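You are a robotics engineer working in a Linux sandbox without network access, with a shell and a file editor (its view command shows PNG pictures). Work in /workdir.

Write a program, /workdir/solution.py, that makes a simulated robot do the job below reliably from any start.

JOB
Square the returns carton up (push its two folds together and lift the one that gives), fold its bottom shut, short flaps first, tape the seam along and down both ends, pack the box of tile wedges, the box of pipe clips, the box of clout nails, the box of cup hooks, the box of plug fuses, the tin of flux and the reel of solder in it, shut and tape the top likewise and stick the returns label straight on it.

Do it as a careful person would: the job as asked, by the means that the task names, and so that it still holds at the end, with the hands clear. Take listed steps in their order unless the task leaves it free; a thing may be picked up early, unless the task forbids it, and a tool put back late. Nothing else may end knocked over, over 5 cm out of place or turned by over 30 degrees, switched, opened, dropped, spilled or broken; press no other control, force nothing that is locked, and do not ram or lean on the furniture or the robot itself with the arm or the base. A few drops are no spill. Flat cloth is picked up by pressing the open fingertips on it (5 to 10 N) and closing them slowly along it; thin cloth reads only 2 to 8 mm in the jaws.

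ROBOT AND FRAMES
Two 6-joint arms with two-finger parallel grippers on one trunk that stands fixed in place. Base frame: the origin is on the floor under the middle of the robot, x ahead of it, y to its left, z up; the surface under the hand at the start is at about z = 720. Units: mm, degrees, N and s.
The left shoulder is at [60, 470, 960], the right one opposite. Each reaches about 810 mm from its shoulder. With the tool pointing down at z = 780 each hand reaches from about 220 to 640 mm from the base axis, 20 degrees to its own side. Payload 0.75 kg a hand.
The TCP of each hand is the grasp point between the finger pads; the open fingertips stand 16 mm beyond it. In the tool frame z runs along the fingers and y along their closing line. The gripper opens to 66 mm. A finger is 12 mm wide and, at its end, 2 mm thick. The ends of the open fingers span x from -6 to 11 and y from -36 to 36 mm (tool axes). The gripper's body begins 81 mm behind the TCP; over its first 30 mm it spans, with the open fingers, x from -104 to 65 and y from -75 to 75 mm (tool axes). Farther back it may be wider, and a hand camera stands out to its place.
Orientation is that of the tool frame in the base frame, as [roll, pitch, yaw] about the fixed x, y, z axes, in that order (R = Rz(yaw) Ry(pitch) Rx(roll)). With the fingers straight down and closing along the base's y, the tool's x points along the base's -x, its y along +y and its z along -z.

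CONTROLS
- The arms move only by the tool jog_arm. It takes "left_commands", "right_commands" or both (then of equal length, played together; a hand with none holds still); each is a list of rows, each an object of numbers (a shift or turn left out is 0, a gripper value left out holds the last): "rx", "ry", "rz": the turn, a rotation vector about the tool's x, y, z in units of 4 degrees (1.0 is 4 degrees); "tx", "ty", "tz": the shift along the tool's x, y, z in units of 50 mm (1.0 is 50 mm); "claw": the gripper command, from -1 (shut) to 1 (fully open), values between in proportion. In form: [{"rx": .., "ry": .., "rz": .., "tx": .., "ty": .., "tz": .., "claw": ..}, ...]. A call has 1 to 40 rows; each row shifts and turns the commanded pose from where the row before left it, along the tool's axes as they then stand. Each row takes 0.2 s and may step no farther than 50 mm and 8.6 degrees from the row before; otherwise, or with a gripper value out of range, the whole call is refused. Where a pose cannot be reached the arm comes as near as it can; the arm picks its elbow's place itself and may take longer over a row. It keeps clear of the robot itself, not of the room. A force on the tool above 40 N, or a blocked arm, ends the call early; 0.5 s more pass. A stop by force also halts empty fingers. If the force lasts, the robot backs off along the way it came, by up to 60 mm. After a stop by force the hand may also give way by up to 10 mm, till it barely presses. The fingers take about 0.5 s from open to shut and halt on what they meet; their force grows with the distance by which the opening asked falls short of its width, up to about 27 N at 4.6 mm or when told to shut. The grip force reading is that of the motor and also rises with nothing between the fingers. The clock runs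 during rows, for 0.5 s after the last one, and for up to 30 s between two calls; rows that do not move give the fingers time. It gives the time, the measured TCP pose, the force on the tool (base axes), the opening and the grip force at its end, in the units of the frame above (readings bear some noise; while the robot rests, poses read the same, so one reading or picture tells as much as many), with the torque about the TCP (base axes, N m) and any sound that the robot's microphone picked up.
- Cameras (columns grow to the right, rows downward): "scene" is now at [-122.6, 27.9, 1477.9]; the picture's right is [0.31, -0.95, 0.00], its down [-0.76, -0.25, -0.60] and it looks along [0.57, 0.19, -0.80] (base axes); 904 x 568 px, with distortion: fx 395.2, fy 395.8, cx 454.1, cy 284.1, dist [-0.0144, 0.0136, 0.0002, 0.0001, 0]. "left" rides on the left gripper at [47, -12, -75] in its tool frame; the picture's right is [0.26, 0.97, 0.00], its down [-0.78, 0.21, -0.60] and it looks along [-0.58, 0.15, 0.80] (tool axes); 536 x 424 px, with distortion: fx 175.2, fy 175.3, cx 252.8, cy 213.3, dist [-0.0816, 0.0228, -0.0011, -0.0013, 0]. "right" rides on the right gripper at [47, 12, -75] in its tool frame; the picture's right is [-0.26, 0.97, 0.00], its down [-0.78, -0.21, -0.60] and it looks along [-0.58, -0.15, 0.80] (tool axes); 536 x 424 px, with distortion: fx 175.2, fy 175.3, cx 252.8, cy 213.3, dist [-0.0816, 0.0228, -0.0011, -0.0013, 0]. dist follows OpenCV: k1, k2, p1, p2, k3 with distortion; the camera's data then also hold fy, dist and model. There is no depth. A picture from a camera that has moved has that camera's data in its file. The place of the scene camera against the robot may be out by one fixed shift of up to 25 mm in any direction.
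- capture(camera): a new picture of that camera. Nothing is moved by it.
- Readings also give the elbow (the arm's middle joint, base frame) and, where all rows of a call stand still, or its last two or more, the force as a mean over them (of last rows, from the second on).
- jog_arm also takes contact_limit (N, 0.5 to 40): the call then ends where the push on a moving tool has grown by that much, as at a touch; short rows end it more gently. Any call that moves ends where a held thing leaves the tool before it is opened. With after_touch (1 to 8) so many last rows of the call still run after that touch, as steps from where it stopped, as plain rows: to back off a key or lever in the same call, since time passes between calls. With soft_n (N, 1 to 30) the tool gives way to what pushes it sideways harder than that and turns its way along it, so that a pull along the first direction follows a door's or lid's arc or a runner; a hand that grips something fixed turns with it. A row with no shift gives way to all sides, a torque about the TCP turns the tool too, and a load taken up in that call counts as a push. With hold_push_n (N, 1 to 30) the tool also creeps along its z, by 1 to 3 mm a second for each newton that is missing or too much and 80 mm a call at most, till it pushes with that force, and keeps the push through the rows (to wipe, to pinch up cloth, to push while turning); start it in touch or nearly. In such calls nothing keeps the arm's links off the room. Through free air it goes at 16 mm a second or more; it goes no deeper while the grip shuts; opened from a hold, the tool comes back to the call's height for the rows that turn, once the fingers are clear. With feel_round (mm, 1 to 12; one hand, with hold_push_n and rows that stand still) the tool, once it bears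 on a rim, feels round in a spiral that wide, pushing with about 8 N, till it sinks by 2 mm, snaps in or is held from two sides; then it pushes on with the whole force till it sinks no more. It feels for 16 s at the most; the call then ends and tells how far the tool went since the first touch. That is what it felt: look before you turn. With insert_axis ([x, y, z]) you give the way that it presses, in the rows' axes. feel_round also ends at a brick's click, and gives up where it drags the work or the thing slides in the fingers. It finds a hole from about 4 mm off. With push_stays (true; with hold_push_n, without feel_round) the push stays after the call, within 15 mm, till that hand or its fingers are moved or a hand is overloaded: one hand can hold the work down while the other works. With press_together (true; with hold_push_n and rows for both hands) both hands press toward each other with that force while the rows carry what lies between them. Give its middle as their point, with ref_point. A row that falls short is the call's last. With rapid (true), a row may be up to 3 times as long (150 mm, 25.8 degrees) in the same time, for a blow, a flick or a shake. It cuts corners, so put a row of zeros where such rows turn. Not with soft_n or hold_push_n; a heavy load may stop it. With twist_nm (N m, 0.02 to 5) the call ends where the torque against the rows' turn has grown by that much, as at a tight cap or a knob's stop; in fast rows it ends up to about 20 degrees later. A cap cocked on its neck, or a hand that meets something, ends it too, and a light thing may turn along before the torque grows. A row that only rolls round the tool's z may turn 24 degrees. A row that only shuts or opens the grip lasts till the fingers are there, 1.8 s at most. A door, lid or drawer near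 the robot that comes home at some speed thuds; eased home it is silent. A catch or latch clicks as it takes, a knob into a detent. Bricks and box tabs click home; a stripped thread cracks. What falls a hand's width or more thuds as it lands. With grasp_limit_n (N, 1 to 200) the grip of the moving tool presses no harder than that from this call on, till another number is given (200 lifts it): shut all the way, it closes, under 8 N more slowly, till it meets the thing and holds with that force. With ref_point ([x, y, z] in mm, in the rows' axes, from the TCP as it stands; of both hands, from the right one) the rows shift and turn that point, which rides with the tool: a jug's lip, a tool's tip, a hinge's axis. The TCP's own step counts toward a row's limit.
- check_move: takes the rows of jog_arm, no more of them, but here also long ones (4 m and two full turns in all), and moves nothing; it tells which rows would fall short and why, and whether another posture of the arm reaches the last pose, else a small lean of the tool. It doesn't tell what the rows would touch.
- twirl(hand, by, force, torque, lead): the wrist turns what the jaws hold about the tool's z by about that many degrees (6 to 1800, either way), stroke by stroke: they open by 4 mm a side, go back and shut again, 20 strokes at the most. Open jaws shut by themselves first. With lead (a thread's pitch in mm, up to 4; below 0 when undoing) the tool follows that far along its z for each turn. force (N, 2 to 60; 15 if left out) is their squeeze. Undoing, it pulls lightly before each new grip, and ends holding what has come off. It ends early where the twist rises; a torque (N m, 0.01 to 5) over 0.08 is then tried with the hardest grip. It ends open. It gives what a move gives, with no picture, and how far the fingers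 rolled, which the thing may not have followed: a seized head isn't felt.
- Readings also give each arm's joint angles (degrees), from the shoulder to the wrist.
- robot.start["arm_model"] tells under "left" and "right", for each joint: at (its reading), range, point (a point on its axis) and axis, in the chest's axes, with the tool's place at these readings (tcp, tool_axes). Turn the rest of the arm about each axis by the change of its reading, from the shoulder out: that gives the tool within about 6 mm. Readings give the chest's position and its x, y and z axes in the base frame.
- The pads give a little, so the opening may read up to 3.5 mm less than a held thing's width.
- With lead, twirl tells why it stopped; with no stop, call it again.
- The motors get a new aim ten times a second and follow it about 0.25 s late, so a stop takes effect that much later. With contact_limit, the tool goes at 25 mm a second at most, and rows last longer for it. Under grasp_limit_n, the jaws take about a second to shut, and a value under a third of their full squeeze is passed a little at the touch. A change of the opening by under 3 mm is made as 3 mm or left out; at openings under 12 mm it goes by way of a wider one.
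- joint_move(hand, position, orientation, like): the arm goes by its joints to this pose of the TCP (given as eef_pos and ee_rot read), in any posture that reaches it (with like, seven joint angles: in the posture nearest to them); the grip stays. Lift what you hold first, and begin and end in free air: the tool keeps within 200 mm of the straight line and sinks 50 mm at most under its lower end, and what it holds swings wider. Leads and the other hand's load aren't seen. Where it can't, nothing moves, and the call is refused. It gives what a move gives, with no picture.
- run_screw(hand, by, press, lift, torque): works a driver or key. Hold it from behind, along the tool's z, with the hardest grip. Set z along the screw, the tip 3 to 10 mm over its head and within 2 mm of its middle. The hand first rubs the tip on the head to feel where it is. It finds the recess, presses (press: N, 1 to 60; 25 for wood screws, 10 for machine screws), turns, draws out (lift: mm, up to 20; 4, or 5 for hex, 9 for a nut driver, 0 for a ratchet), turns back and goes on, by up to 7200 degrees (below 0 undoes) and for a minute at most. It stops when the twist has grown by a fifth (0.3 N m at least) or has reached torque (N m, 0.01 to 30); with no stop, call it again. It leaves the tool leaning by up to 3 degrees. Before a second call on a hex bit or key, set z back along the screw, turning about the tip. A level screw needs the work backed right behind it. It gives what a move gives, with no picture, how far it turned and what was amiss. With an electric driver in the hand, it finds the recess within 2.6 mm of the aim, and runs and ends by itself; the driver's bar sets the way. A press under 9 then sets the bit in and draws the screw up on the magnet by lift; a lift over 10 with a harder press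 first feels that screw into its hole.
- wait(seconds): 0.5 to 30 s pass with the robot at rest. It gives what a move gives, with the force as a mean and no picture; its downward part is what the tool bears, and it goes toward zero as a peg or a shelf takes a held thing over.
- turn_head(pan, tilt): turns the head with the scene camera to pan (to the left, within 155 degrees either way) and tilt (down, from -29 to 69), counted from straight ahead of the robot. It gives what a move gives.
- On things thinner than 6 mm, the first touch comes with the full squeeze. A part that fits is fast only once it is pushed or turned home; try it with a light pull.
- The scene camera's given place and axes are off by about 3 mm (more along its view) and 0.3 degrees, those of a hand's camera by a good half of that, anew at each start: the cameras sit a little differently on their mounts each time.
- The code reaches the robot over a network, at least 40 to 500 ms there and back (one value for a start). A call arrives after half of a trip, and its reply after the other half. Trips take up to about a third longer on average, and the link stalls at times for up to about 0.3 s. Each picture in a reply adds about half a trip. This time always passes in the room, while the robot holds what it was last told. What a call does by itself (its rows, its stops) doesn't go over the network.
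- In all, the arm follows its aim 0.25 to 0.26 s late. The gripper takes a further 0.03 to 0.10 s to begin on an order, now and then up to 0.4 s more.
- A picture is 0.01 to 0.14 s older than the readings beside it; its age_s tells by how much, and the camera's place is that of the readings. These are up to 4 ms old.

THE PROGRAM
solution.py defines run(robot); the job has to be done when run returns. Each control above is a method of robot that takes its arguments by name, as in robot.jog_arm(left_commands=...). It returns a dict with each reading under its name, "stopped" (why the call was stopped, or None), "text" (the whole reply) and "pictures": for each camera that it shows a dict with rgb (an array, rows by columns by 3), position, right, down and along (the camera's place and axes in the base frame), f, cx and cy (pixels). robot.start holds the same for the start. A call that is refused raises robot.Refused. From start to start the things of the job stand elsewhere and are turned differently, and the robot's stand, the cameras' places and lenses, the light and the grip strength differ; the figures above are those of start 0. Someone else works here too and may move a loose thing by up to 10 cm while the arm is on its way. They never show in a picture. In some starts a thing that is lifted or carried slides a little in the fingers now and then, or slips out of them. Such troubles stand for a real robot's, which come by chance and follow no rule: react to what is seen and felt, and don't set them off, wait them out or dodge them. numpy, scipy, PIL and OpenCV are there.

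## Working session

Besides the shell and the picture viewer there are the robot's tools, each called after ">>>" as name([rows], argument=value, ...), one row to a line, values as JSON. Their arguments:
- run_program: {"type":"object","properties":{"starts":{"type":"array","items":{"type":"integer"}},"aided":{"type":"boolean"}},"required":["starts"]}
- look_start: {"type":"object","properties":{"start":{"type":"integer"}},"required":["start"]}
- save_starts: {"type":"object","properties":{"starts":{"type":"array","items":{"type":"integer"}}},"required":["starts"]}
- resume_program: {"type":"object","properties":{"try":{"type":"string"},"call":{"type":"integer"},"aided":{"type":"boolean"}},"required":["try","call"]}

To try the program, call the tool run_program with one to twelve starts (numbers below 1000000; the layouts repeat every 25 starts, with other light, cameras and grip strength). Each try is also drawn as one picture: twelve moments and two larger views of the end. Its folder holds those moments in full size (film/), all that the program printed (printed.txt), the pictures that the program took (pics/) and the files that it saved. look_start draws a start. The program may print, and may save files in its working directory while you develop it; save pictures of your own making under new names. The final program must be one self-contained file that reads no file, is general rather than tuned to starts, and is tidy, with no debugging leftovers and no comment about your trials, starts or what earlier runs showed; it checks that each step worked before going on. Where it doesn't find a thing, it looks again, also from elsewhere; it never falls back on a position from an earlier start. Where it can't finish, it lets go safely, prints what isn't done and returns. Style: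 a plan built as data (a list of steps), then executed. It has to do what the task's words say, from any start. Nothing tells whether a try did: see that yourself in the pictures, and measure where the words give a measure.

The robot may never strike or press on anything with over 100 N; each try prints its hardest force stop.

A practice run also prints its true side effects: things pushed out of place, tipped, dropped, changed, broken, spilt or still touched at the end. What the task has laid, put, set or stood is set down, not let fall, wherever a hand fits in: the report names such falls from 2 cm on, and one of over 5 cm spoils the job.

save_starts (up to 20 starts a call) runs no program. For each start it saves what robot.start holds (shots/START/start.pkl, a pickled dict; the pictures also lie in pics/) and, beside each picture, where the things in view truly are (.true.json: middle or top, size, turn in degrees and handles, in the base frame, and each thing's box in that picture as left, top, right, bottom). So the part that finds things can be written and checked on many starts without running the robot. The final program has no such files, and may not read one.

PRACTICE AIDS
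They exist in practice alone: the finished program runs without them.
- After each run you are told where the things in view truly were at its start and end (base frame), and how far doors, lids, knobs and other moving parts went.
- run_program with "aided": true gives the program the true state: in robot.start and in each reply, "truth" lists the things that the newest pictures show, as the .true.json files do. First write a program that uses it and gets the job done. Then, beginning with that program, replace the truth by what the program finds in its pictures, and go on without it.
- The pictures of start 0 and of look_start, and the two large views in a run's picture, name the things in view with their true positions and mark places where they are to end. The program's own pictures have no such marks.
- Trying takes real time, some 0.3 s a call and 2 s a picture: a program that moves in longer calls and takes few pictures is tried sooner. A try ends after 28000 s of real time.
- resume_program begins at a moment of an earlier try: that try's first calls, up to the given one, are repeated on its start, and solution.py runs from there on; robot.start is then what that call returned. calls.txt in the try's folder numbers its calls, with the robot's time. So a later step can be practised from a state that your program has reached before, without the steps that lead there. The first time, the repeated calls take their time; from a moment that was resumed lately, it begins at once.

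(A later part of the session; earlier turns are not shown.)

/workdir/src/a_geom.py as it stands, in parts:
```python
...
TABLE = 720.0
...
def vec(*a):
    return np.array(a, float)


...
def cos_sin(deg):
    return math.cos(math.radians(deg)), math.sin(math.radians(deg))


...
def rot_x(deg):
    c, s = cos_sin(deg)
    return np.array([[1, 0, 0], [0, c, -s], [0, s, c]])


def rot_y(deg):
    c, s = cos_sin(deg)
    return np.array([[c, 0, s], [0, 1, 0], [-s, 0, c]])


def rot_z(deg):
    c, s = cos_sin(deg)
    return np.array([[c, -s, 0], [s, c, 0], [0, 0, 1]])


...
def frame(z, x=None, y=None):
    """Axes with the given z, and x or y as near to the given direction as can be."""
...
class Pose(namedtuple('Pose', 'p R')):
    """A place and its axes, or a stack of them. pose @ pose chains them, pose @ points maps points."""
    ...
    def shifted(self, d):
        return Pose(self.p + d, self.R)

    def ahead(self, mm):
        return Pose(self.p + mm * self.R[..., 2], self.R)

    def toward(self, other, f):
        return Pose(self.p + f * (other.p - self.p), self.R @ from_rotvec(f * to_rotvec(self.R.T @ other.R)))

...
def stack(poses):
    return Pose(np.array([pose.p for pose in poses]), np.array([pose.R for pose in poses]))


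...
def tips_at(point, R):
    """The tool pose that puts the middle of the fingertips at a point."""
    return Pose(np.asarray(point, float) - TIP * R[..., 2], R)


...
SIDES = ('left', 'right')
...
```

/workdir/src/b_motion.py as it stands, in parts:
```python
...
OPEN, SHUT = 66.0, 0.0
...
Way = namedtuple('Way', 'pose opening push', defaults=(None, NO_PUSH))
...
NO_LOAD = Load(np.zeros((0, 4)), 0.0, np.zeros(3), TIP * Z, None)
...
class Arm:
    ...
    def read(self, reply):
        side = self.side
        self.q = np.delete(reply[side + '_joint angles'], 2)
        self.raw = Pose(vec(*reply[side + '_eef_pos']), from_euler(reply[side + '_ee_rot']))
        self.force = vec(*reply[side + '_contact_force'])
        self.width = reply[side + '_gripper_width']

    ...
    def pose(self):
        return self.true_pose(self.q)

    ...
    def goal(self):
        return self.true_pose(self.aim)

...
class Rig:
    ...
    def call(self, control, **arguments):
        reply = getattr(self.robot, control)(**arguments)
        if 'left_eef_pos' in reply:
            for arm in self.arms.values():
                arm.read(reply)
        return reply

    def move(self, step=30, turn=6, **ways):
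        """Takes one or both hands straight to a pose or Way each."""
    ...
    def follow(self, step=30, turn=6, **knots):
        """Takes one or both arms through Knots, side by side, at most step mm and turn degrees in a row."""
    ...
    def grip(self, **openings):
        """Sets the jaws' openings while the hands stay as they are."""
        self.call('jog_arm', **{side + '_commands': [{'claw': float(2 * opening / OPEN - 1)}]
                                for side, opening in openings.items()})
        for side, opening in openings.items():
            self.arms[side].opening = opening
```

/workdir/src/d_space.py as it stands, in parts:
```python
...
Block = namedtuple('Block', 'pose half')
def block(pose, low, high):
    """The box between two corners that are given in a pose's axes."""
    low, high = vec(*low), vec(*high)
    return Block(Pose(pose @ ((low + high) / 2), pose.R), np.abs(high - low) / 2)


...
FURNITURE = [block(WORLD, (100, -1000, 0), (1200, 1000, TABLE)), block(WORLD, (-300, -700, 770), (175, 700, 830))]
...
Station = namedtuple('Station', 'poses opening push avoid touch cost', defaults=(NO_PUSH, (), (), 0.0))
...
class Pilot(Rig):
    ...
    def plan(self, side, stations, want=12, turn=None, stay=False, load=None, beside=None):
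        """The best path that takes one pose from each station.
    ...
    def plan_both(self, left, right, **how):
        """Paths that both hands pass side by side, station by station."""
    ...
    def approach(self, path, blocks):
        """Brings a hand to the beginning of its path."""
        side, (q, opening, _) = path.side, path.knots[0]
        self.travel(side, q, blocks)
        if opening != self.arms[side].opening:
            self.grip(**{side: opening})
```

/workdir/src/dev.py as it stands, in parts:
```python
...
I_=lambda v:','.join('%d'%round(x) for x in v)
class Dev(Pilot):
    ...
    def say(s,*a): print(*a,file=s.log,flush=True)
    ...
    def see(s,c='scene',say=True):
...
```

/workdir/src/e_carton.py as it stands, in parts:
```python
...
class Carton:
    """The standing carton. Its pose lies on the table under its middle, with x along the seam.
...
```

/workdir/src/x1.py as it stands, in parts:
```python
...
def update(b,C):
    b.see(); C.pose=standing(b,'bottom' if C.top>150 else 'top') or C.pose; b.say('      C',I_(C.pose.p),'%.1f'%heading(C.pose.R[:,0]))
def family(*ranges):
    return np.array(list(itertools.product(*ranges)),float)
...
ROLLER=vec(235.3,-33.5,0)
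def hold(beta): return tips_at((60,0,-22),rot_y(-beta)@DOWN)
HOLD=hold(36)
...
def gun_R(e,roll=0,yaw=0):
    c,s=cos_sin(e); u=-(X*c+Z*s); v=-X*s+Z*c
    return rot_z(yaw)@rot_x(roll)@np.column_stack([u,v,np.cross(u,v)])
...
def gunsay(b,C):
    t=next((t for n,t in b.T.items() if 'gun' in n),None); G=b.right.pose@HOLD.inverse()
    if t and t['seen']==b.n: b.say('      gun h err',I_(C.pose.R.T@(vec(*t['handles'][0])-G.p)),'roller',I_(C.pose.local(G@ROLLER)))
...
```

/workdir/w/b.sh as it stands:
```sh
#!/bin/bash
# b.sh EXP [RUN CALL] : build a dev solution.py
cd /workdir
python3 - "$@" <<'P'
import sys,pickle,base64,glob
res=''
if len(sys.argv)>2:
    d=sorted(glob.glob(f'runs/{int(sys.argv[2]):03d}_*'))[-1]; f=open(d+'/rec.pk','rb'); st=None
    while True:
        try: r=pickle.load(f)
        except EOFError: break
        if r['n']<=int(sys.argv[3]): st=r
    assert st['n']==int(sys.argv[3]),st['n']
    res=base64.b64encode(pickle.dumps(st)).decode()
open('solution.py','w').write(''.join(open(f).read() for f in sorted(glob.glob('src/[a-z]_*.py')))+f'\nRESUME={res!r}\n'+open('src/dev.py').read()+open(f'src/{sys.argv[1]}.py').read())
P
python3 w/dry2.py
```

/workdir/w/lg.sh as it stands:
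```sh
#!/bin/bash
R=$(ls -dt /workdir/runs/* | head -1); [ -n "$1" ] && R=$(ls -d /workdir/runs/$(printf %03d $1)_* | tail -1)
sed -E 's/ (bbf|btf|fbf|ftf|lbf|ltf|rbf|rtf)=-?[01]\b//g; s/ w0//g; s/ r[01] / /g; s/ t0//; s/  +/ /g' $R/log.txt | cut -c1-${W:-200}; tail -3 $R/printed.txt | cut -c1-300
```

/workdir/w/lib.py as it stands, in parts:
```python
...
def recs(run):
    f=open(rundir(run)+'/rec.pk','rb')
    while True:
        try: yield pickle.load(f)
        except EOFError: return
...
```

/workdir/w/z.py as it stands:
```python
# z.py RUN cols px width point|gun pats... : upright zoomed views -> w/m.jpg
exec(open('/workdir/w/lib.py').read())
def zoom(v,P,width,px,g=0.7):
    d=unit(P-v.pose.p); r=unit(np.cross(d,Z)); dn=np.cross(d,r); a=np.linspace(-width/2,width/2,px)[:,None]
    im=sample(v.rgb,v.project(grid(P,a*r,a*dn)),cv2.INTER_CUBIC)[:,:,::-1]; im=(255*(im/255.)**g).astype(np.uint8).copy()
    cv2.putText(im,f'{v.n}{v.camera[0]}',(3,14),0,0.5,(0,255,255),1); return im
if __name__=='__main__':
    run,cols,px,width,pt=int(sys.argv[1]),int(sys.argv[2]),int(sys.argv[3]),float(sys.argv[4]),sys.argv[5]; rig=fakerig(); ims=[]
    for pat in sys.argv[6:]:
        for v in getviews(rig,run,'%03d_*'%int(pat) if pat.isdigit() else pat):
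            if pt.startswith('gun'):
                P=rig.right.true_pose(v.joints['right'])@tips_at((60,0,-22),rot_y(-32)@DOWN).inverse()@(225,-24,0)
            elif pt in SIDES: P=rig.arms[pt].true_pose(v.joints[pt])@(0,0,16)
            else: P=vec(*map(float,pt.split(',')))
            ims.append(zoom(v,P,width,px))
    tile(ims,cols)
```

```bash
cd /workdir; cat src/x1.py > src/e21.py; cat >> src/e21.py <<'E'
def experiment(b):
    b.seam=160
    C=Carton(Pose(vec(357,-61,TABLE),rot_z(157.7)),189); C.folds.update({0:90,180:90,90:90,-90:90}); T=C.top
    def go(x,z,e,F=(0,0),see=True):
        b.tag=f'{x},{z-T},e{e}'
        b.move(5,3,right=Way(C.pose@Pose(vec(x,0,z)-gun_R(e)@ROLLER,gun_R(e))@HOLD,None,C.pose.R@vec(F[0],0,F[1])))
        if see: b.see(); gunsay(b,C)
    go(130,T+12,28,(2,-5)); go(148,T+10,26,(3,-1)); go(150,T-5,25,(2,-2)); go(140,T-15,25,(0,-2)); go(138,T-20,25,(-5,-2))
    go(138,T-45,25,(-5,-2)); go(138,T-65,25,(-5,-2))
    for e in(35,45,55,65,75):
        c,s=cos_sin(e); go(126+max(12,24.5*s-11*c),T-65,e,(-5,0))
E
w/b.sh e21 36 88
```

```text
dry ok
```

>>> resume_program(try="runs/036_start7", call=88, aided=true)

```text
start 7: the program ran to its end; ended at 298 s after 24 calls; force stops 0; side effects: returns front bottom is still touched; returns gun is still touched; picture: runs/037_start7/film.png
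truly, at the start (base frame, mm): returns carton middle [390.0, -75.0, 722.0], turned -90.0 degrees; box of tile wedges middle [391.0, 173.0, 738.0], turned -16.0 degrees; returns carton inside top [345.0, -75.0, 808.0], turned -90.0 degrees; box of pipe clips middle [247.0, 144.0, 737.0], turned -10.0 degrees; box of clout nails middle [556.0, 247.0, 736.0], turned 45.0 degrees; box of cup hooks middle [244.0, 295.0, 734.0], turned -54.0 degrees; box of plug fuses middle [572.0, -89.0, 731.0], turned -177.0 degrees; tin of flux middle [621.0, 72.0, 737.0], turned -66.0 degrees; reel of solder middle [452.0, 312.0, 734.0], turned -78.0 degrees; returns label middle [615.0, -395.0, 795.0], turned -90.0 degrees; returns carton front bottom flap middle [296.0, -75.0, 722.0], turned to 0.0 degrees (shut 90.0, open 0.0); returns carton left bottom flap middle [300.0, -40.0, 729.0], turned to 0.0 degrees (shut 90.0, open 0.0); returns carton left wall middle [390.0, -40.0, 729.0], turned to 2.0 degrees (shut 90.0, open 0.0); returns carton back bottom flap middle [296.0, -245.0, 732.0], turned to 0.0 degrees (shut 90.0, open 0.0); returns carton back wall middle [390.0, -245.0, 732.0], turned to 178.0 degrees (shut 90.0, open 0.0); returns carton left top flap middle [480.0, -40.0, 729.0], turned to 0.0 degrees (shut 90.0, open 0.0)
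truly, at the end (base frame, mm): returns carton middle [391.0, 18.0, 856.0], turned 159.0 degrees; box of tile wedges middle [393.0, 177.0, 738.0], turned -15.0 degrees; box of pipe clips middle [247.0, 144.0, 737.0], turned -10.0 degrees; box of clout nails middle [556.0, 247.0, 736.0], turned 45.0 degrees; box of cup hooks middle [244.0, 295.0, 734.0], turned -54.0 degrees; box of plug fuses middle [572.0, -89.0, 731.0], turned -177.0 degrees; tin of flux middle [621.0, 72.0, 737.0], turned -66.0 degrees; reel of solder middle [452.0, 312.0, 734.0], turned -78.0 degrees; returns label middle [615.0, -395.0, 795.0], turned -90.0 degrees; returns carton front bottom flap middle [375.0, -22.0, 907.0], turned to 90.3 degrees (shut 90.0, open 0.0); red tape gun middle [222.0, -3.0, 1005.0], turned -25.0 degrees; returns carton back bottom flap middle [339.0, -102.0, 907.0], turned to 90.1 degrees (shut 90.0, open 0.0); returns carton right bottom flap middle [284.0, -34.0, 903.0], turned to 90.0 degrees (shut 90.0, open 0.0); returns carton right wall middle [244.0, -18.0, 856.0], turned to 88.4 degrees (shut 90.0, open 0.0); returns carton back wall middle [324.0, -142.0, 856.0], turned to 91.6 degrees (shut 90.0, open 0.0); returns carton right top flap middle [244.0, -17.0, 766.0], turned to -0.0 degrees (shut 90.0, open 0.0)
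truly, parts that move: returns carton front bottom flap turns from 90 (shut) to 0 (open) degrees: 0 at the start, -0.2 to 90.3 on the way, 90.3 at the end; returns carton left bottom flap turns from 90 (shut) to 0 (open) degrees: 0 at the start, 0 to 144.9 on the way, 90 at the end; returns carton left wall turns from 90 (shut) to 0 (open) degrees: 2 at the start, 2 to 88.4 on the way, 88.4 at the end; returns carton back bottom flap turns from 90 (shut) to 0 (open) degrees: 0 at the start, -2.7 to 90.3 on the way, 90.1 at the end; returns carton back wall turns from 90 (shut) to 0 (open) degrees: 178 at the start, 91.2 to 178 on the way, 91.6 at the end; returns carton left top flap turns from 90 (shut) to 0 (open) degrees: 0 at the start, 0 to 0 on the way, -0 at the end; returns carton right bottom flap turns from 90 (shut) to 0 (open) degrees: -0 at the start, -0 to 141.5 on the way, 90 at the end; returns carton right wall turns from 90 (shut) to 0 (open) degrees: 88.1 at the start, 87.5 to 88.8 on the way, 88.4 at the end
```

```bash
cd /workdir; w/lg.sh | tail -60
```

```text
89 130,12,e28 R 95,53,1031 e -8,0,-7 r4 F 0,-4,-4 w22
 [90s] C 391,18,856 y159 t90 bbf=90 fbf=90 gun 135,30,1019 t91 h53,63,1052 lbf=90 lw=88 rbf=90
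 gun h err 0,-3,-5 roller 146,2,185
91 148,10,e26 R 72,60,1030 e -12,-1,0 r3 F 2,-5,-4 w22
 [92s] C 391,18,856 y159 t90 bbf=90 fbf=90 gun 113,37,1021 t91 h28,70,1049 lbf=90 lw=88 rbf=90
 gun h err 0,-3,-5 roller 164,2,192
93 150,-5,e25 R 71,63,1013 e -9,1,1 r3 F 0,0,-2 w22
 [94s] C 391,18,856 y159 t90 bbf=90 fbf=90 gun 113,40,1005 t91 h28,74,1032 lbf=90 lw=88 rbf=90
 gun h err -1,-3,-4 roller 163,-1,178
95 140,-15,e25 R 90,58,1000 e 1,-1,-3 r2 F 0,1,-3 w22
 [96s] C 391,18,856 y159 t90 bbf=90 fbf=90 gun 131,34,993 t90 h46,69,1018 lbf=90 lw=88 rbf=90
 gun h err -1,-2,-4 roller 142,1,167
97 138,-20,e25 R 92,57,997 e 1,-1,-1 F -4,3,-1 w22 heard: rip
 [98s] C 391,18,856 y159 t90 bbf=90 fbf=90 gun 133,33,990 t90 h48,68,1014 lbf=90 lw=88 rbf=90
 gun h err -1,-3,-4 roller 137,0,168
99 138,-45,e25 R 92,57,973 e 1,-1,0 F -5,2,-1 w22 heard: rip
 [100s] C 391,18,856 y159 t90 bbf=90 fbf=90 gun 134,34,967 t90 h49,69,990 lbf=90 lw=88 rbf=90
 gun h err -2,-4,-4 roller 137,0,144
101 138,-65,e25 R 92,57,952 e 1,-1,-1 F -4,1,-1 w22
 [102s] C 391,18,856 y159 t90 bbf=90 fbf=90 gun 134,33,945 t90 h49,68,969 lbf=90 lw=88 rbf=90
 gun h err -2,-3,-4 roller 137,0,123
103 138,-65,e35 R 111,50,977 e 0,0,0 F -5,6,-5 w22
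 [104s] C 391,18,856 y159 t90 bbf=90 fbf=90 gun 152,26,963 t90 h72,59,1003 lbf=90 lw=88 rbf=90
 gun h err -2,-3,-3 roller 136,0,126
105 138,-65,e45 R 135,40,999 e 1,0,0 F -4,6,-5 w22
 [106s] C 391,19,856 y159 t90 bbf=90 fbf=90 gun 173,17,977 t90 h101,48,1031 lbf=90 lw=88 rbf=90
 gun h err -2,-3,-3 roller 134,0,126
107 139.7598842852188,-65,e55 R 156,32,1018 e -2,1,3 r2 F -4,7,-3 w22 heard: snap
 [108s] C 391,19,856 y159 t90 bbf=90 fbf=90 gun 190,11,989 t90 h127,38,1055 lbf=90 lw=88
 gun h err -1,-4,-3 roller 138,-1,129
109 143.55573990325024,-65,e65 R 177,22,1034 e -6,3,9 r2 F -6,7,0 w22
 [110s] C 391,19,856 y159 t90 bbf=90 fbf=90 gun 206,4,999 t90 h155,26,1076 lbf=90 lw=88
 gun h err 0,-5,-3 roller 147,-3,133
111 146.81817324795443,-65,e75 R 200,13,1046 e -10,4,15 r3 F -6,7,4 w22
 [112s] C 391,18,856 y159 t90 bbf=90 fbf=90 gun 222,-3,1005 t89 h185,13,1092 lbf=90 lw=88 rbf=90
 gun h err 1,-5,-2 roller 155,-6,139
```

```bash
cd /workdir
cat src/x1.py > src/e22.py; cat >> src/e22.py <<'E'
def experiment(b):
    b.seam=160
    C=Carton(Pose(vec(357,-61,TABLE),rot_z(157.7)),189); C.folds.update({0:90,180:90,90:90,-90:90}); T=C.top
    b.move(8,right=b.right.goal.shifted(C.pose.R@vec(30,0,0))); b.see()
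    b.move(12,right=b.right.goal.shifted(C.pose.R@vec(0,0,130))); b.see()
    b.move(left=b.left.goal); b.move(left=b.left.goal.shifted(60*Z))
    b.move(20,right=b.right.goal.shifted(vec(130,-260,0)))
    update(b,C); b.see('left'); b.see('right')
    for p,z in (((130,60,1010),(1,-.4,-.3)),((560,-60,1030),(-.3,-.4,-1))):
        pass
    b.call('wait',seconds=30); update(b,C)
E
w/b.sh e22 37 108
```

```text
dry ok
```

>>> resume_program(try="runs/037_start7", call=108, aided=true)

```text
start 7: the program ran to its end; ended at 339 s after 12 calls; force stops 0; side effects: returns gun is still touched; picture: runs/038_start7/film.png
truly, at the start (base frame, mm): returns carton middle [390.0, -75.0, 722.0], turned -90.0 degrees; box of tile wedges middle [391.0, 173.0, 738.0], turned -16.0 degrees; returns carton inside top [345.0, -75.0, 808.0], turned -90.0 degrees; box of pipe clips middle [247.0, 144.0, 737.0], turned -10.0 degrees; box of clout nails middle [556.0, 247.0, 736.0], turned 45.0 degrees; box of cup hooks middle [244.0, 295.0, 734.0], turned -54.0 degrees; box of plug fuses middle [572.0, -89.0, 731.0], turned -177.0 degrees; tin of flux middle [621.0, 72.0, 737.0], turned -66.0 degrees; reel of solder middle [452.0, 312.0, 734.0], turned -78.0 degrees; returns label middle [615.0, -395.0, 795.0], turned -90.0 degrees; returns carton front bottom flap middle [296.0, -75.0, 722.0], turned to 0.0 degrees (shut 90.0, open 0.0); returns carton left bottom flap middle [300.0, -40.0, 729.0], turned to 0.0 degrees (shut 90.0, open 0.0); returns carton left wall middle [390.0, -40.0, 729.0], turned to 2.0 degrees (shut 90.0, open 0.0); returns carton back bottom flap middle [296.0, -245.0, 732.0], turned to 0.0 degrees (shut 90.0, open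 0.0); returns carton back wall middle [390.0, -245.0, 732.0], turned to 178.0 degrees (shut 90.0, open 0.0); returns carton left top flap middle [480.0, -40.0, 729.0], turned to 0.0 degrees (shut 90.0, open 0.0)
truly, at the end (base frame, mm): returns carton middle [391.0, 19.0, 856.0], turned 159.0 degrees; box of tile wedges middle [393.0, 177.0, 738.0], turned -15.0 degrees; returns carton inside top [360.0, -62.0, 901.0], turned 159.0 degrees; box of pipe clips middle [247.0, 144.0, 737.0], turned -10.0 degrees; box of clout nails middle [556.0, 247.0, 736.0], turned 45.0 degrees; box of cup hooks middle [244.0, 295.0, 734.0], turned -54.0 degrees; box of plug fuses middle [572.0, -89.0, 731.0], turned -177.0 degrees; tin of flux middle [621.0, 72.0, 737.0], turned -66.0 degrees; reel of solder middle [452.0, 312.0, 734.0], turned -78.0 degrees; returns label middle [615.0, -395.0, 795.0], turned -90.0 degrees; red tape gun middle [291.0, -239.0, 1117.0], turned -23.0 degrees; returns carton front bottom flap middle [375.0, -21.0, 907.0], turned to 90.3 degrees (shut 90.0, open 0.0); returns carton left bottom flap middle [431.0, -89.0, 903.0], turned to 90.0 degrees (shut 90.0, open 0.0); returns carton back bottom flap middle [340.0, -101.0, 907.0], turned to 90.0 degrees (shut 90.0, open 0.0); returns carton right bottom flap middle [284.0, -34.0, 903.0], turned to 90.0 degrees (shut 90.0, open 0.0); returns carton left wall middle [471.0, -106.0, 856.0], turned to 88.4 degrees (shut 90.0, open 0.0)
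truly, parts that move: returns carton front bottom flap turns from 90 (shut) to 0 (open) degrees: 0 at the start, 0 to 90.3 on the way, 90.3 at the end; returns carton left bottom flap turns from 90 (shut) to 0 (open) degrees: 0 at the start, 0 to 90 on the way, 90 at the end; returns carton left wall turns from 90 (shut) to 0 (open) degrees: 2 at the start, 2 to 88.4 on the way, 88.4 at the end; returns carton back bottom flap turns from 90 (shut) to 0 (open) degrees: 0 at the start, 0 to 90.2 on the way, 90 at the end; returns carton back wall turns from 90 (shut) to 0 (open) degrees: 178 at the start, 178 to 178 on the way, 178 at the end; returns carton left top flap turns from 90 (shut) to 0 (open) degrees: 0 at the start, 0 to 0 on the way, 0 at the end; returns carton right bottom flap turns from 90 (shut) to 0 (open) degrees: 90 at the start, 90 to 90 on the way, 90 at the end
```

```bash
cd /workdir; w/lg.sh | tail -30; ls runs/038*/ runs/038*/film
```

```text
109 R 129,43,1017 e -1,1,3 F 1,-4,-4 w22
 [110s] C 391,19,856 y159 t90 bbf=90 fbf=90 gun 163,22,988 t90 h102,48,1056 lbf=90 lw=88 rbf=90
111 R 129,43,1146 e -2,1,2 F 0,1,-5 w22
 [112s] C 391,19,856 y159 t90 bbf=90 fbf=90 gun 161,22,1116 t90 h100,49,1184 lbf=90 lw=88 rbf=90
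113 L 405,4,922 e -1,-1,-2 F 0,1,6
114 L 405,5,985 e 0,1,2 F 1,-1,-2
115 R 260,-217,1147 e -1,1,2 F 1,3,-2 w22
 [116s] C 391,19,856 y159 t90 bbf=90 fbf=90 gun 292,-237,1118 t90 h231,-211,1187 lbf=90 lw=88 rbf=90
 C 358,-61,720 157.9
 [117l] C 391,19,856 y159 t90 bbf=90 fbf=90 gun 291,-237,1118 t90 h231,-211,1187 lbf=90 lw=88 rbf=90
 [118r] C 391,19,856 y159 t90 bbf=90 fbf=90 gun 291,-237,1118 t90 h231,-211,1186 lbf=90 lw=88 rbf=90
 [120s] C 391,19,856 y159 t90 bbf=90 fbf=90 gun 291,-239,1117 t90 h230,-213,1186 lbf=90 lw=88 rbf=90
 C 358,-61,720 157.9
runs/038_start7/:
c110_scene.pkl
c112_scene.pkl
c116_scene.pkl
c117_left.pkl
c118_right.pkl
c120_scene.pkl
calls.txt
film
film.png
log.txt
pics
printed.txt
rec.pk
solution.py

runs/038_start7/film:
00_272s.png
01_288s.png
02_288s.png
03_293s.png
04_295s.png
05_299s.png
06_299s.png
07_307s.png
08_339s.png
09_339s.png
10_339s.png
11_339s.png
```

```bash
cd /workdir; python3 w/z.py 38 2 600 420 357,-61,880 120 117
```

```text
(600, 1200, 3)
```

View /workdir/w/m.jpg

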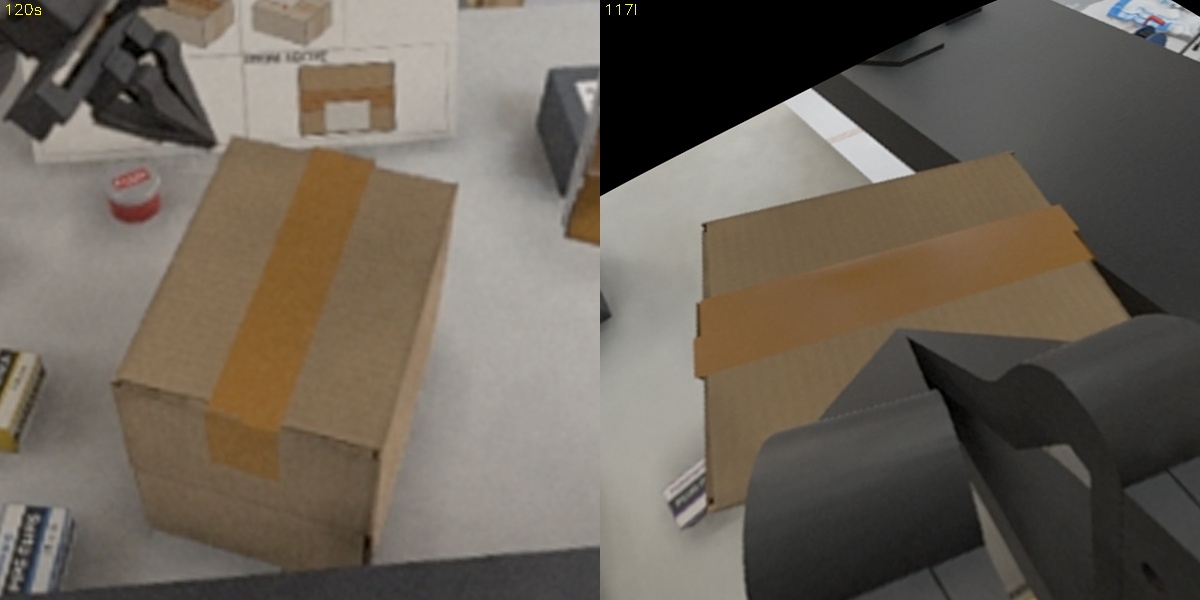

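View /workdir/runs/038_start7/film.png

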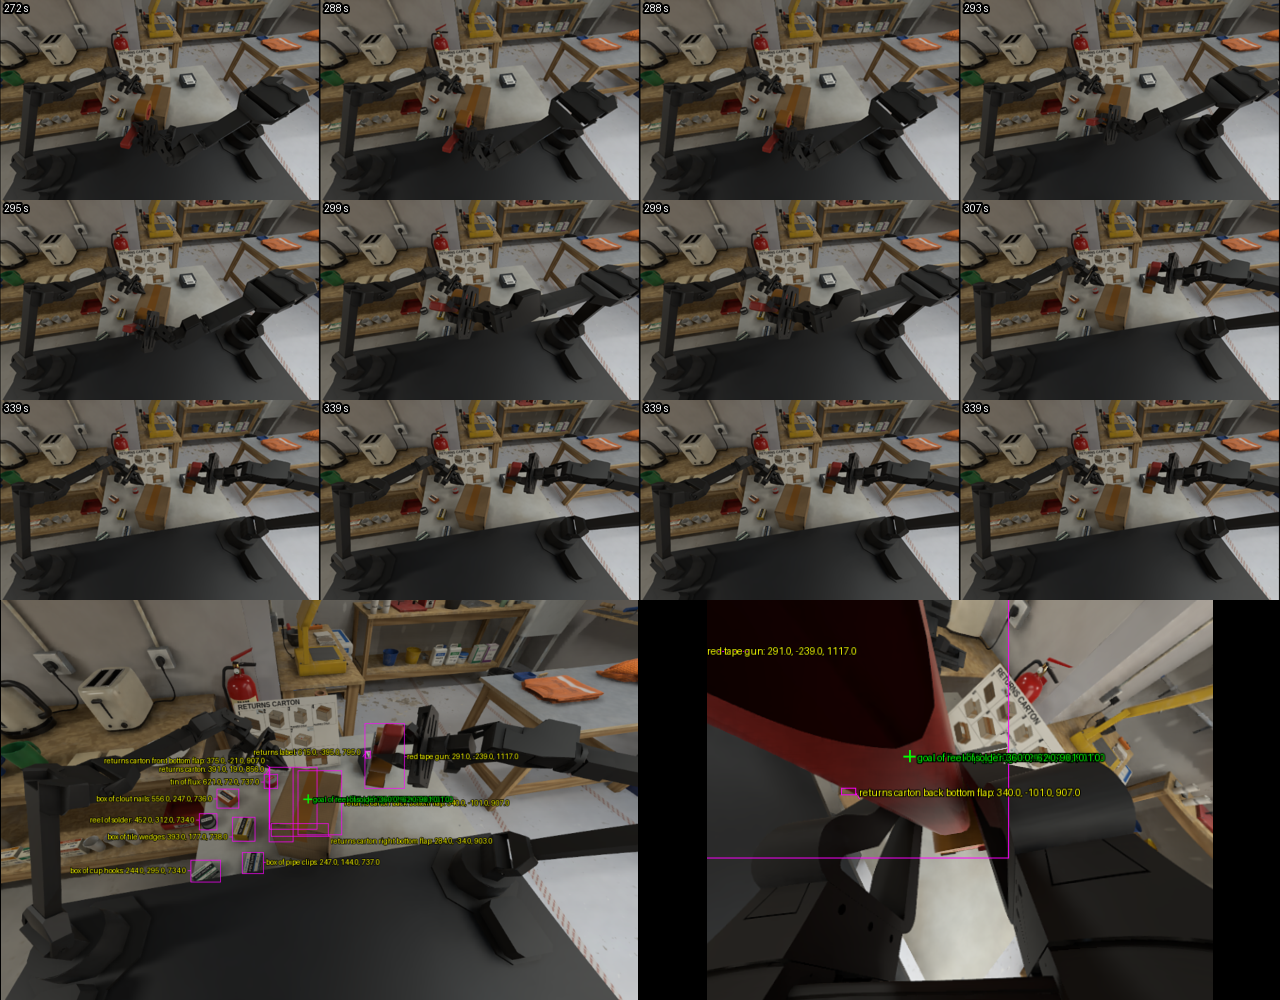

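```bash
cd /workdir; python3 - <<'E'
exec(open('w/lib.py').read())
r=list(recs(38))[-1]
for n,t in r['T'].items():
    if 'flap' not in n and 'wall' not in n: print(n,t)
E
cat >> src/x1.py <<'E'
def goods(b,but=''):
    return [Block(Pose(vec(*t['centre']),rot_z(t['yaw'])),vec(*t['size'])/2) for n,t in b.T.items() if (' of ' in n) and n!=but and 'goal' not in n]
def flip_stations(C,D,side,way,F=12,zc=105,obst=()):
    s=1 if (C.pose.R[1,1]>0)==(side=='left') else -1
    tags=family(range(-40,41,10),(0,180)); Rl=np.array([rot_x(s*p)@frame(-s*Y,y=X)@rot_z(roll) for p,roll in tags])
    A=C.pose.shifted(zc*Z); E=Pose(D.p+(C.top-zc)*Z,D.R); H=215
    def st(B,gap,f):
        hull=block(B,(-124,-89,-zc),(124,89,C.top-zc))
        return Station(B@tips_at((0,s*(89+gap),0),Rl),OPEN,-s*f*B.R[:,1],list(obst)+FURNITURE[:1],[hull],np.abs(tags[:,0])/60)
    out=[st(A,35,0),st(A,10,0),st(A,0,F),st(A.shifted(40*Z),0,F),st(A.shifted(80*Z),0,F)]
    for a in range(0,181,15):
        B=A.toward(E,a/180); out.append(st(Pose(vec(B.p[0],B.p[1],TABLE+H),B.R@rot_y(way*a)),0,F))
    E=Pose(E.p,E.R@rot_y(180))
    return out+[st(E.shifted(h*Z),0,F) for h in(90,50,15,-2)]+[st(E,10,0),st(E,35,0)],tags
E
cat src/x1.py > src/e23.py; cat >> src/e23.py <<'E'
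def experiment(b):
    b.seam=160
    C=Carton(Pose(vec(358,-61,TABLE),rot_z(157.9)),189); C.folds.update({0:90,180:90,90:90,-90:90}); T=C.top
    G0=Pose(vec(332,-548,749),rot_z(5)); P=G0@hold(36)
    p=b.plan('right',[Station(stack([P.shifted(h*Z)]),SHUT) for h in(70,30,10,0)]); b.say(p.room,I_(p.knots[0].q))
    b.approach(p,[C.hull()]); b.see(); b.follow(6,right=p.knots[1:]); b.right.load=NO_LOAD; b.move(right=P); b.see(); b.grip(right=50); b.move(10,right=P.ahead(-60)); b.see()
    b.say([t for n,t in b.T.items() if 'gun' in n])
    best=[]
    for way in(1,-1):
        try:
            sl,tags=flip_stations(C,C.pose,'left',way,obst=goods(b)); sr,_=flip_stations(C,C.pose,'right',way,obst=goods(b))
            P=b.plan_both(sl,sr,turn=26); b.say(way,[(p.cost,p.room,' '.join(I_(tags[i]) for i in p.picks)) for p in P.values()]); best.append((sum(p.cost for p in P.values()),way,P))
        except OutOfReach as e: b.say(way,e)
    P=min(best)[2]
    for s in SIDES: b.approach(P[s],[C.hull()]+goods(b))
    for i,j in((1,3),(3,6),(6,9),(9,12),(12,15),(15,18),(18,21),(21,22),(22,24)):
        b.follow(10,4,**{s:P[s].knots[i:j] for s in SIDES}); b.see()
    C.top=106; update(b,C)
E
w/b.sh e23 38 120; cat w/dry/log.txt | cut -c1-400 | grep -v '^ *\[' | head -20
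```

```text
returns carton {'name': 'returns carton', 'centre': [391.0, 19.0, 856.0], 'size': [240.0, 101.0, 4.0], 'yaw': 159.0, 'tilt': 90, 'foot_top_z': [806.0, 907.0], 'seen': 120}
box of tile wedges {'name': 'box of tile wedges', 'centre': [393.0, 177.0, 738.0], 'size': [75.0, 50.0, 36.0], 'yaw': -15.0, 'tilt': 0, 'foot_top_z': [720.0, 756.0], 'seen': 120}
returns carton inside {'name': 'returns carton inside', 'top': [360.0, -62.0, 901.0], 'size': [228.0, 158.0], 'yaw': 159.0, 'seen': 120}
box of pipe clips {'name': 'box of pipe clips', 'centre': [247.0, 144.0, 737.0], 'size': [75.0, 48.0, 34.0], 'yaw': -10.0, 'tilt': 0, 'foot_top_z': [720.0, 754.0], 'seen': 120}
box of clout nails {'name': 'box of clout nails', 'centre': [556.0, 247.0, 736.0], 'size': [70.0, 45.0, 32.0], 'yaw': 45.0, 'tilt': 0, 'foot_top_z': [720.0, 752.0], 'seen': 120}
box of cup hooks {'name': 'box of cup hooks', 'centre': [244.0, 295.0, 734.0], 'size': [70.0, 45.0, 28.0], 'yaw': -54.0, 'tilt': 0, 'foot_top_z': [720.0, 748.0], 'seen': 120}
box of plug fuses {'name': 'box of plug fuses', 'centre': [572.0, -89.0, 731.0], 'size': [60.0, 40.0, 22.0], 'yaw': -177.0, 'tilt': 0, 'foot_top_z': [720.0, 742.0], 'seen': 120}
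tin of flux {'name': 'tin of flux', 'centre': [621.0, 72.0, 737.0], 'size': [52.0, 52.0, 34.0], 'yaw': -66.0, 'tilt': 0, 'foot_top_z': [720.0, 754.0], 'seen': 120}
reel of solder {'name': 'reel of solder', 'centre': [452.0, 312.0, 734.0], 'size': [52.0, 52.0, 28.0], 'yaw': -78.0, 'tilt': 0, 'foot_top_z': [720.0, 748.0], 'seen': 120}
returns label {'name': 'returns label', 'centre': [615.0, -395.0, 795.0], 'size': [76.0, 114.0, 0.0], 'yaw': -90.0, 'tilt': 0, 'foot_top_z': [794.0, 796.0], 'seen': 120}
red tape gun {'name': 'red tape gun', 'centre': [291.0, -239.0, 1117.0], 'size': [307.0, 125.0, 58.0], 'yaw': -23.0, 'tilt': 90, 'foot_top_z': [955.0, 1280.0], 'handles': [[230.0, -213.0, 1186.0]], 'seen': 120}
label feeder {'name': 'label feeder', 'centre': [641.0, -395.0, 757.0], 'size': [120.0, 118.0, 75.0], 'yaw': -90.0, 'tilt': 0, 'foot_top_z': [720.0, 795.0], 'seen': 5}
dry ok
42.76507568359375 -24,9,148,-56,-20,32
122  R 385,-545,814 e 3,-2,4 r1 F 1,2,-4 w22
124  R 389,-547,746 e 7,-3,6 r2 F 1,2,-4 w22
125  R 387,-546,744 e 5,-3,4 r1 F 1,2,-4 w22
127 grip R 387,-546,744 e 5,-3,4 r1 F 1,2,-4 w22
128  R 349,-549,794 e 2,-2,5 r1 F 1,2,-4 w22
1 [(np.float64(0.6349231302798253), np.float64(10.56695556640625), '20,0 20,0 20,0 10,0 0,0 0,0 0,0 0,0 0,0 0,0 0,0 0,0 0,0 0,0 0,0 0,0 0,0 0,0 0,0 0,0 -10,0 -20,0 -20,0 -20,0'), (np.float64(0.8723468870450989), np.float64(28.49599838256836), '30,0 20,0 20,0 10,0 0,0 0,0 0,0 0,0 0,0 0,0 0,0 0,0 0,0 0,0 0,0 0,0 0,0 -10,0 -20,0 -30,0 -40,0 -40,0 -40,0 -40,0')]
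-1 [(np.float64(0.8225595396674192), np.float64(13.044952392578125), '10,180 10,180 10,180 0,180 0,180 0,180 0,180 0,180 0,180 0,180 0,180 0,180 0,180 0,180 0,180 0,180 0,180 0,180 -10,180 -20,180 -30,180 -30,180 -30,180 -30,180'), (np.float64(0.8762549985338538), np.float64(21.482097625732422), '40,180 40,180 40,180 30,180 20,180 10,180 0,180 0,180 0,180 0,180 0,180 0,180 0,180 0,180 0,180 0,180 
130  L 412,68,836 e 2,0,6 r1 F 1,-1,0 w0
131 grip L 412,68,836 e 2,0,6 r1 F 1,-1,0 w0
132  R 308,-186,836 e 2,3,3 r1 F 1,2,-4 w22
133 grip R 308,-186,836 e 2,3,3 r1 F 1,2,-4 w22
134  L 365,5,841 e -32,-30,11 r4 F 1,-1,0 w0 R 318,-146,839 e 0,12,9 r2 F 1,2,-4 w22
136  L 364,12,957 e -33,-24,22 r5 F 1,-1,0 w0 R 314,-151,947 e -4,7,12 r2 F 1,2,-4 w22
138  L 364,12,957 e -33,-24,22 r5 F 1,-1,0 w0 R 314,-151,947 e -4,7,12 r3 F 1,2,-4 w22
140  L 364,12,957 e -33,-24,22 r5 F 1,-1,0 w0 R 314,-151,947 e -4,7,12 r3 F 1,2,-4 w22
142  L 364,12,957 e -33,-24,22 r5 F 1,-1,0 w0 R 314,-151,947 e -4,7,12 r3 F 1,2,-4 w22
144  L 364,12,957 e -33,-24,22 r5 F 1,-1,0 w0 R 315,-149,952 e -4,9,14 r3 F 1,2,-4 w22
146  L 367,8,836 e -30,-29,15 r5 F 1,-1,0 w0 R 321,-139,841 e 1,15,12 r3 F 1,2,-4 w22
148  L 366,5,831 e -31,-30,24 r5 F 1,-1,0 w0 R 322,-138,825 e 2,16,13 r3 F 1,2,-4 w22
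```

>>> resume_program(try="runs/038_start7", call=120, aided=true)

```text
start 7: the program ran to its end; ended at 397 s after 32 calls; force stops 0; side effects: none; picture: runs/039_start7/film.png
truly, at the start (base frame, mm): returns carton middle [390.0, -75.0, 722.0], turned -90.0 degrees; box of tile wedges middle [391.0, 173.0, 738.0], turned -16.0 degrees; returns carton inside top [345.0, -75.0, 808.0], turned -90.0 degrees; box of pipe clips middle [247.0, 144.0, 737.0], turned -10.0 degrees; box of clout nails middle [556.0, 247.0, 736.0], turned 45.0 degrees; box of cup hooks middle [244.0, 295.0, 734.0], turned -54.0 degrees; box of plug fuses middle [572.0, -89.0, 731.0], turned -177.0 degrees; tin of flux middle [621.0, 72.0, 737.0], turned -66.0 degrees; reel of solder middle [452.0, 312.0, 734.0], turned -78.0 degrees; returns label middle [615.0, -395.0, 795.0], turned -90.0 degrees; returns carton front bottom flap middle [296.0, -75.0, 722.0], turned to 0.0 degrees (shut 90.0, open 0.0); returns carton left bottom flap middle [300.0, -40.0, 729.0], turned to 0.0 degrees (shut 90.0, open 0.0); returns carton left wall middle [390.0, -40.0, 729.0], turned to 2.0 degrees (shut 90.0, open 0.0); returns carton back bottom flap middle [296.0, -245.0, 732.0], turned to 0.0 degrees (shut 90.0, open 0.0); returns carton back wall middle [390.0, -245.0, 732.0], turned to 178.0 degrees (shut 90.0, open 0.0); returns carton left top flap middle [480.0, -40.0, 729.0], turned to 0.0 degrees (shut 90.0, open 0.0)
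truly, at the end (base frame, mm): returns carton middle [400.0, 18.0, 772.0], turned -23.0 degrees; box of tile wedges middle [393.0, 177.0, 738.0], turned -15.0 degrees; returns carton inside top [367.0, -63.0, 728.0], turned -23.0 degrees; box of pipe clips middle [247.0, 144.0, 737.0], turned -10.0 degrees; box of clout nails middle [556.0, 247.0, 736.0], turned 45.0 degrees; box of cup hooks middle [244.0, 295.0, 734.0], turned -54.0 degrees; box of plug fuses middle [572.0, -89.0, 731.0], turned -177.0 degrees; tin of flux middle [621.0, 72.0, 737.0], turned -66.0 degrees; reel of solder middle [452.0, 312.0, 734.0], turned -78.0 degrees; returns label middle [615.0, -395.0, 795.0], turned -90.0 degrees; returns carton back wall middle [337.0, -144.0, 773.0], turned to 91.6 degrees (shut 90.0, open 0.0); returns carton back top flap middle [337.0, -144.0, 867.0], turned to -0.1 degrees (shut 90.0, open 0.0); returns carton front top flap middle [400.0, 17.0, 866.0], turned to 0.9 degrees (shut 90.0, open 0.0); returns carton front bottom flap middle [383.0, -22.0, 722.0], turned to 90.2 degrees (shut 90.0, open 0.0); returns carton back bottom flap middle [354.0, -105.0, 722.0], turned to 89.9 degrees (shut 90.0, open 0.0); returns carton left bottom flap middle [296.0, -32.0, 726.0], turned to 89.9 degrees (shut 90.0, open 0.0)
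truly, parts that move: returns carton front bottom flap turns from 90 (shut) to 0 (open) degrees: 0 at the start, 0 to 90.3 on the way, 90.2 at the end; returns carton left bottom flap turns from 90 (shut) to 0 (open) degrees: 0 at the start, 0 to 90 on the way, 89.9 at the end; returns carton left wall turns from 90 (shut) to 0 (open) degrees: 2 at the start, 2 to 88.4 on the way, 88.4 at the end; returns carton back bottom flap turns from 90 (shut) to 0 (open) degrees: 0 at the start, 0 to 90.1 on the way, 89.9 at the end; returns carton back wall turns from 90 (shut) to 0 (open) degrees: 178 at the start, 91.6 to 178 on the way, 91.6 at the end; returns carton left top flap turns from 90 (shut) to 0 (open) degrees: 0 at the start, 0 to 0 on the way, 0 at the end; returns carton right bottom flap turns from 90 (shut) to 0 (open) degrees: 90 at the start, 89.9 to 90 on the way, 89.9 at the end; returns carton right wall turns from 90 (shut) to 0 (open) degrees: 88.4 at the start, 88.4 to 88.4 on the way, 88.4 at the end
```

```bash
cd /workdir; w/lg.sh | cut -c1-260 | tail -50
```

```text
42.76507568359375 -24,9,148,-56,-20,32
122 R 384,-545,811 e 1,-2,2 F 1,1,-2 w22
 [123s] C 391,19,856 y159 t90 bbf=90 fbf=90 gun 427,-526,818 t1 h335,-549,819 lbf=90 lw=88 rbf=90
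124 R 383,-546,743 e 1,-2,3 F -2,0,0 w22
125 R 384,-546,742 e 1,-2,2 F 0,1,1 w22
 [126s] C 391,19,856 y159 t90 bbf=90 fbf=90 gun 427,-526,749 t1 h335,-549,750 lbf=90 lw=88 rbf=90
127 grip R 384,-546,743 e 2,-2,3 F -1,1,2 w50
128 R 348,-547,790 e 0,-1,1 F 2,-1,-4 w50
 [129s] C 391,19,856 y159 t90 bbf=90 fbf=90 lbf=90 lw=88 rbf=90
[{'name': 'red tape gun', 'centre': [427.0, -527.0, 749.0], 'size': [307.0, 125.0, 58.0], 'yaw': 4.0, 'tilt': 0, 'foot_top_z': [720.0, 778.0], 'handles': [[335.0, -550.0, 749.0]], 'seen': 129}]
1 [(np.float64(0.6349231302798253), np.float64(10.56695556640625), '20,0 20,0 20,0 10,0 0,0 0,0 0,0 0,0 0,0 0,0 0,0 0,0 0,0 0,0 0,0 0,0 0,0 0,0 0,0 0,0 -10,0 -20,0 -20,0 -20,0'), (np.float64(0.8723468
-1 [(np.float64(0.8225595396674192), np.float64(13.044952392578125), '10,180 10,180 10,180 0,180 0,180 0,180 0,180 0,180 0,180 0,180 0,180 0,180 0,180 0,180 0,180 0,180 0,180 0,180 -10,180 -20,180 -30
130 L 410,69,831 e 0,1,1 F 0,0,1
131 grip L 409,69,830 e -1,1,0 F -3,1,2 w66
132 R 306,-191,832 e 0,-3,-1 F 0,-1,2 w50
133 grip R 306,-190,833 e 0,-1,0 F -2,-1,1 w66
134 L 398,35,830 e 0,-1,0 F 4,15,2 w66 R 318,-161,829 e -1,-4,-1 F -8,-16,2 w66
 [135s] C 391,15,857 y158 t90 bbf=90 bw=92 fbf=90 lbf=90 rbf=90
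136 L 397,37,936 e 0,0,1 F 8,7,-4 w66 R 316,-157,935 e -2,1,0 F -3,-9,-6 w66
 [137s] C 389,19,959 y158 t91 bbf=90 bw=92 fbf=90 lbf=90 rbf=90
138 L 397,37,936 e -1,1,1 F 5,9,-3 w66 R 317,-158,935 e -2,1,0 F -4,-8,-4 w66
 [139s] C 375,25,949 y158 t90 bbf=90 bw=92 fbf=90 lbf=90 rbf=90
140 L 396,36,939 e -1,0,4 F 6,9,-1 w66 R 317,-158,936 e -1,0,1 F -3,-9,-5 w66
 [141s] C 372,26,934 y-64 t89 bbf=90 bw=92 fbf=90 lbf=90
142 L 394,36,938 e -4,0,3 F 4,10,0 w66 R 321,-160,938 e 2,-2,3 F -3,-9,-3 w66
 [143s] C 379,22,919 y-23 t89 bbf=90 bw=92 fbf=90 lbf=90
144 L 394,36,937 e -4,0,2 F 6,9,-3 w66 R 320,-162,937 e 2,-4,0 F -4,-12,-2 w66
 [145s] C 395,16,914 y-23 t90 bbf=90 bw=92 fbf=90 lbf=90
146 L 402,40,821 e 5,4,-1 F 2,12,-1 w66 R 320,-156,830 e 0,-1,1 F -7,-13,1 w66
 [147s] C 403,19,796 y-22 t91 bbf=90 bw=92 fbf=90 lbf=90 rbf=90
148 L 403,41,809 e 5,5,2 F 10,13,-3 w66 R 320,-155,813 e 0,0,1 F -7,-16,2 w66
 [149s] C 400,21,772 y-22 t90 bbf=90 bw=92 fbf=90 lbf=90
150 L 410,69,810 e 0,1,1 F 6,-2,-4 w66 R 307,-186,815 e 0,1,1 F 2,2,-3 w66
 [151s] C 400,18,772 y-23 t90 bbf=90 bw=92 fbf=90 lbf=90
 [152s] C 400,18,772 y-23 t90 bbf=90 bw=92 fbf=90 lbf=90
 C 368,-63,720 157.6
```

```bash
cd /workdir
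python3 w/z.py 39 4 310 420 360,-61,900 139 141 143 145; cp w/m.jpg w/m1.jpg; python3 w/z.py 39 1 620 700 400,60,760 152; python3 -c "
import cv2,numpy as np
a=cv2.imread('/workdir/w/m1.jpg');b=cv2.imread('/workdir/w/m.jpg')
a=np.vstack([a[:,:620],a[:,620:]]);cv2.imwrite('/workdir/w/m.jpg',np.hstack([a,b]))"
```

```text
(310, 1240, 3)
(620, 620, 3)
```

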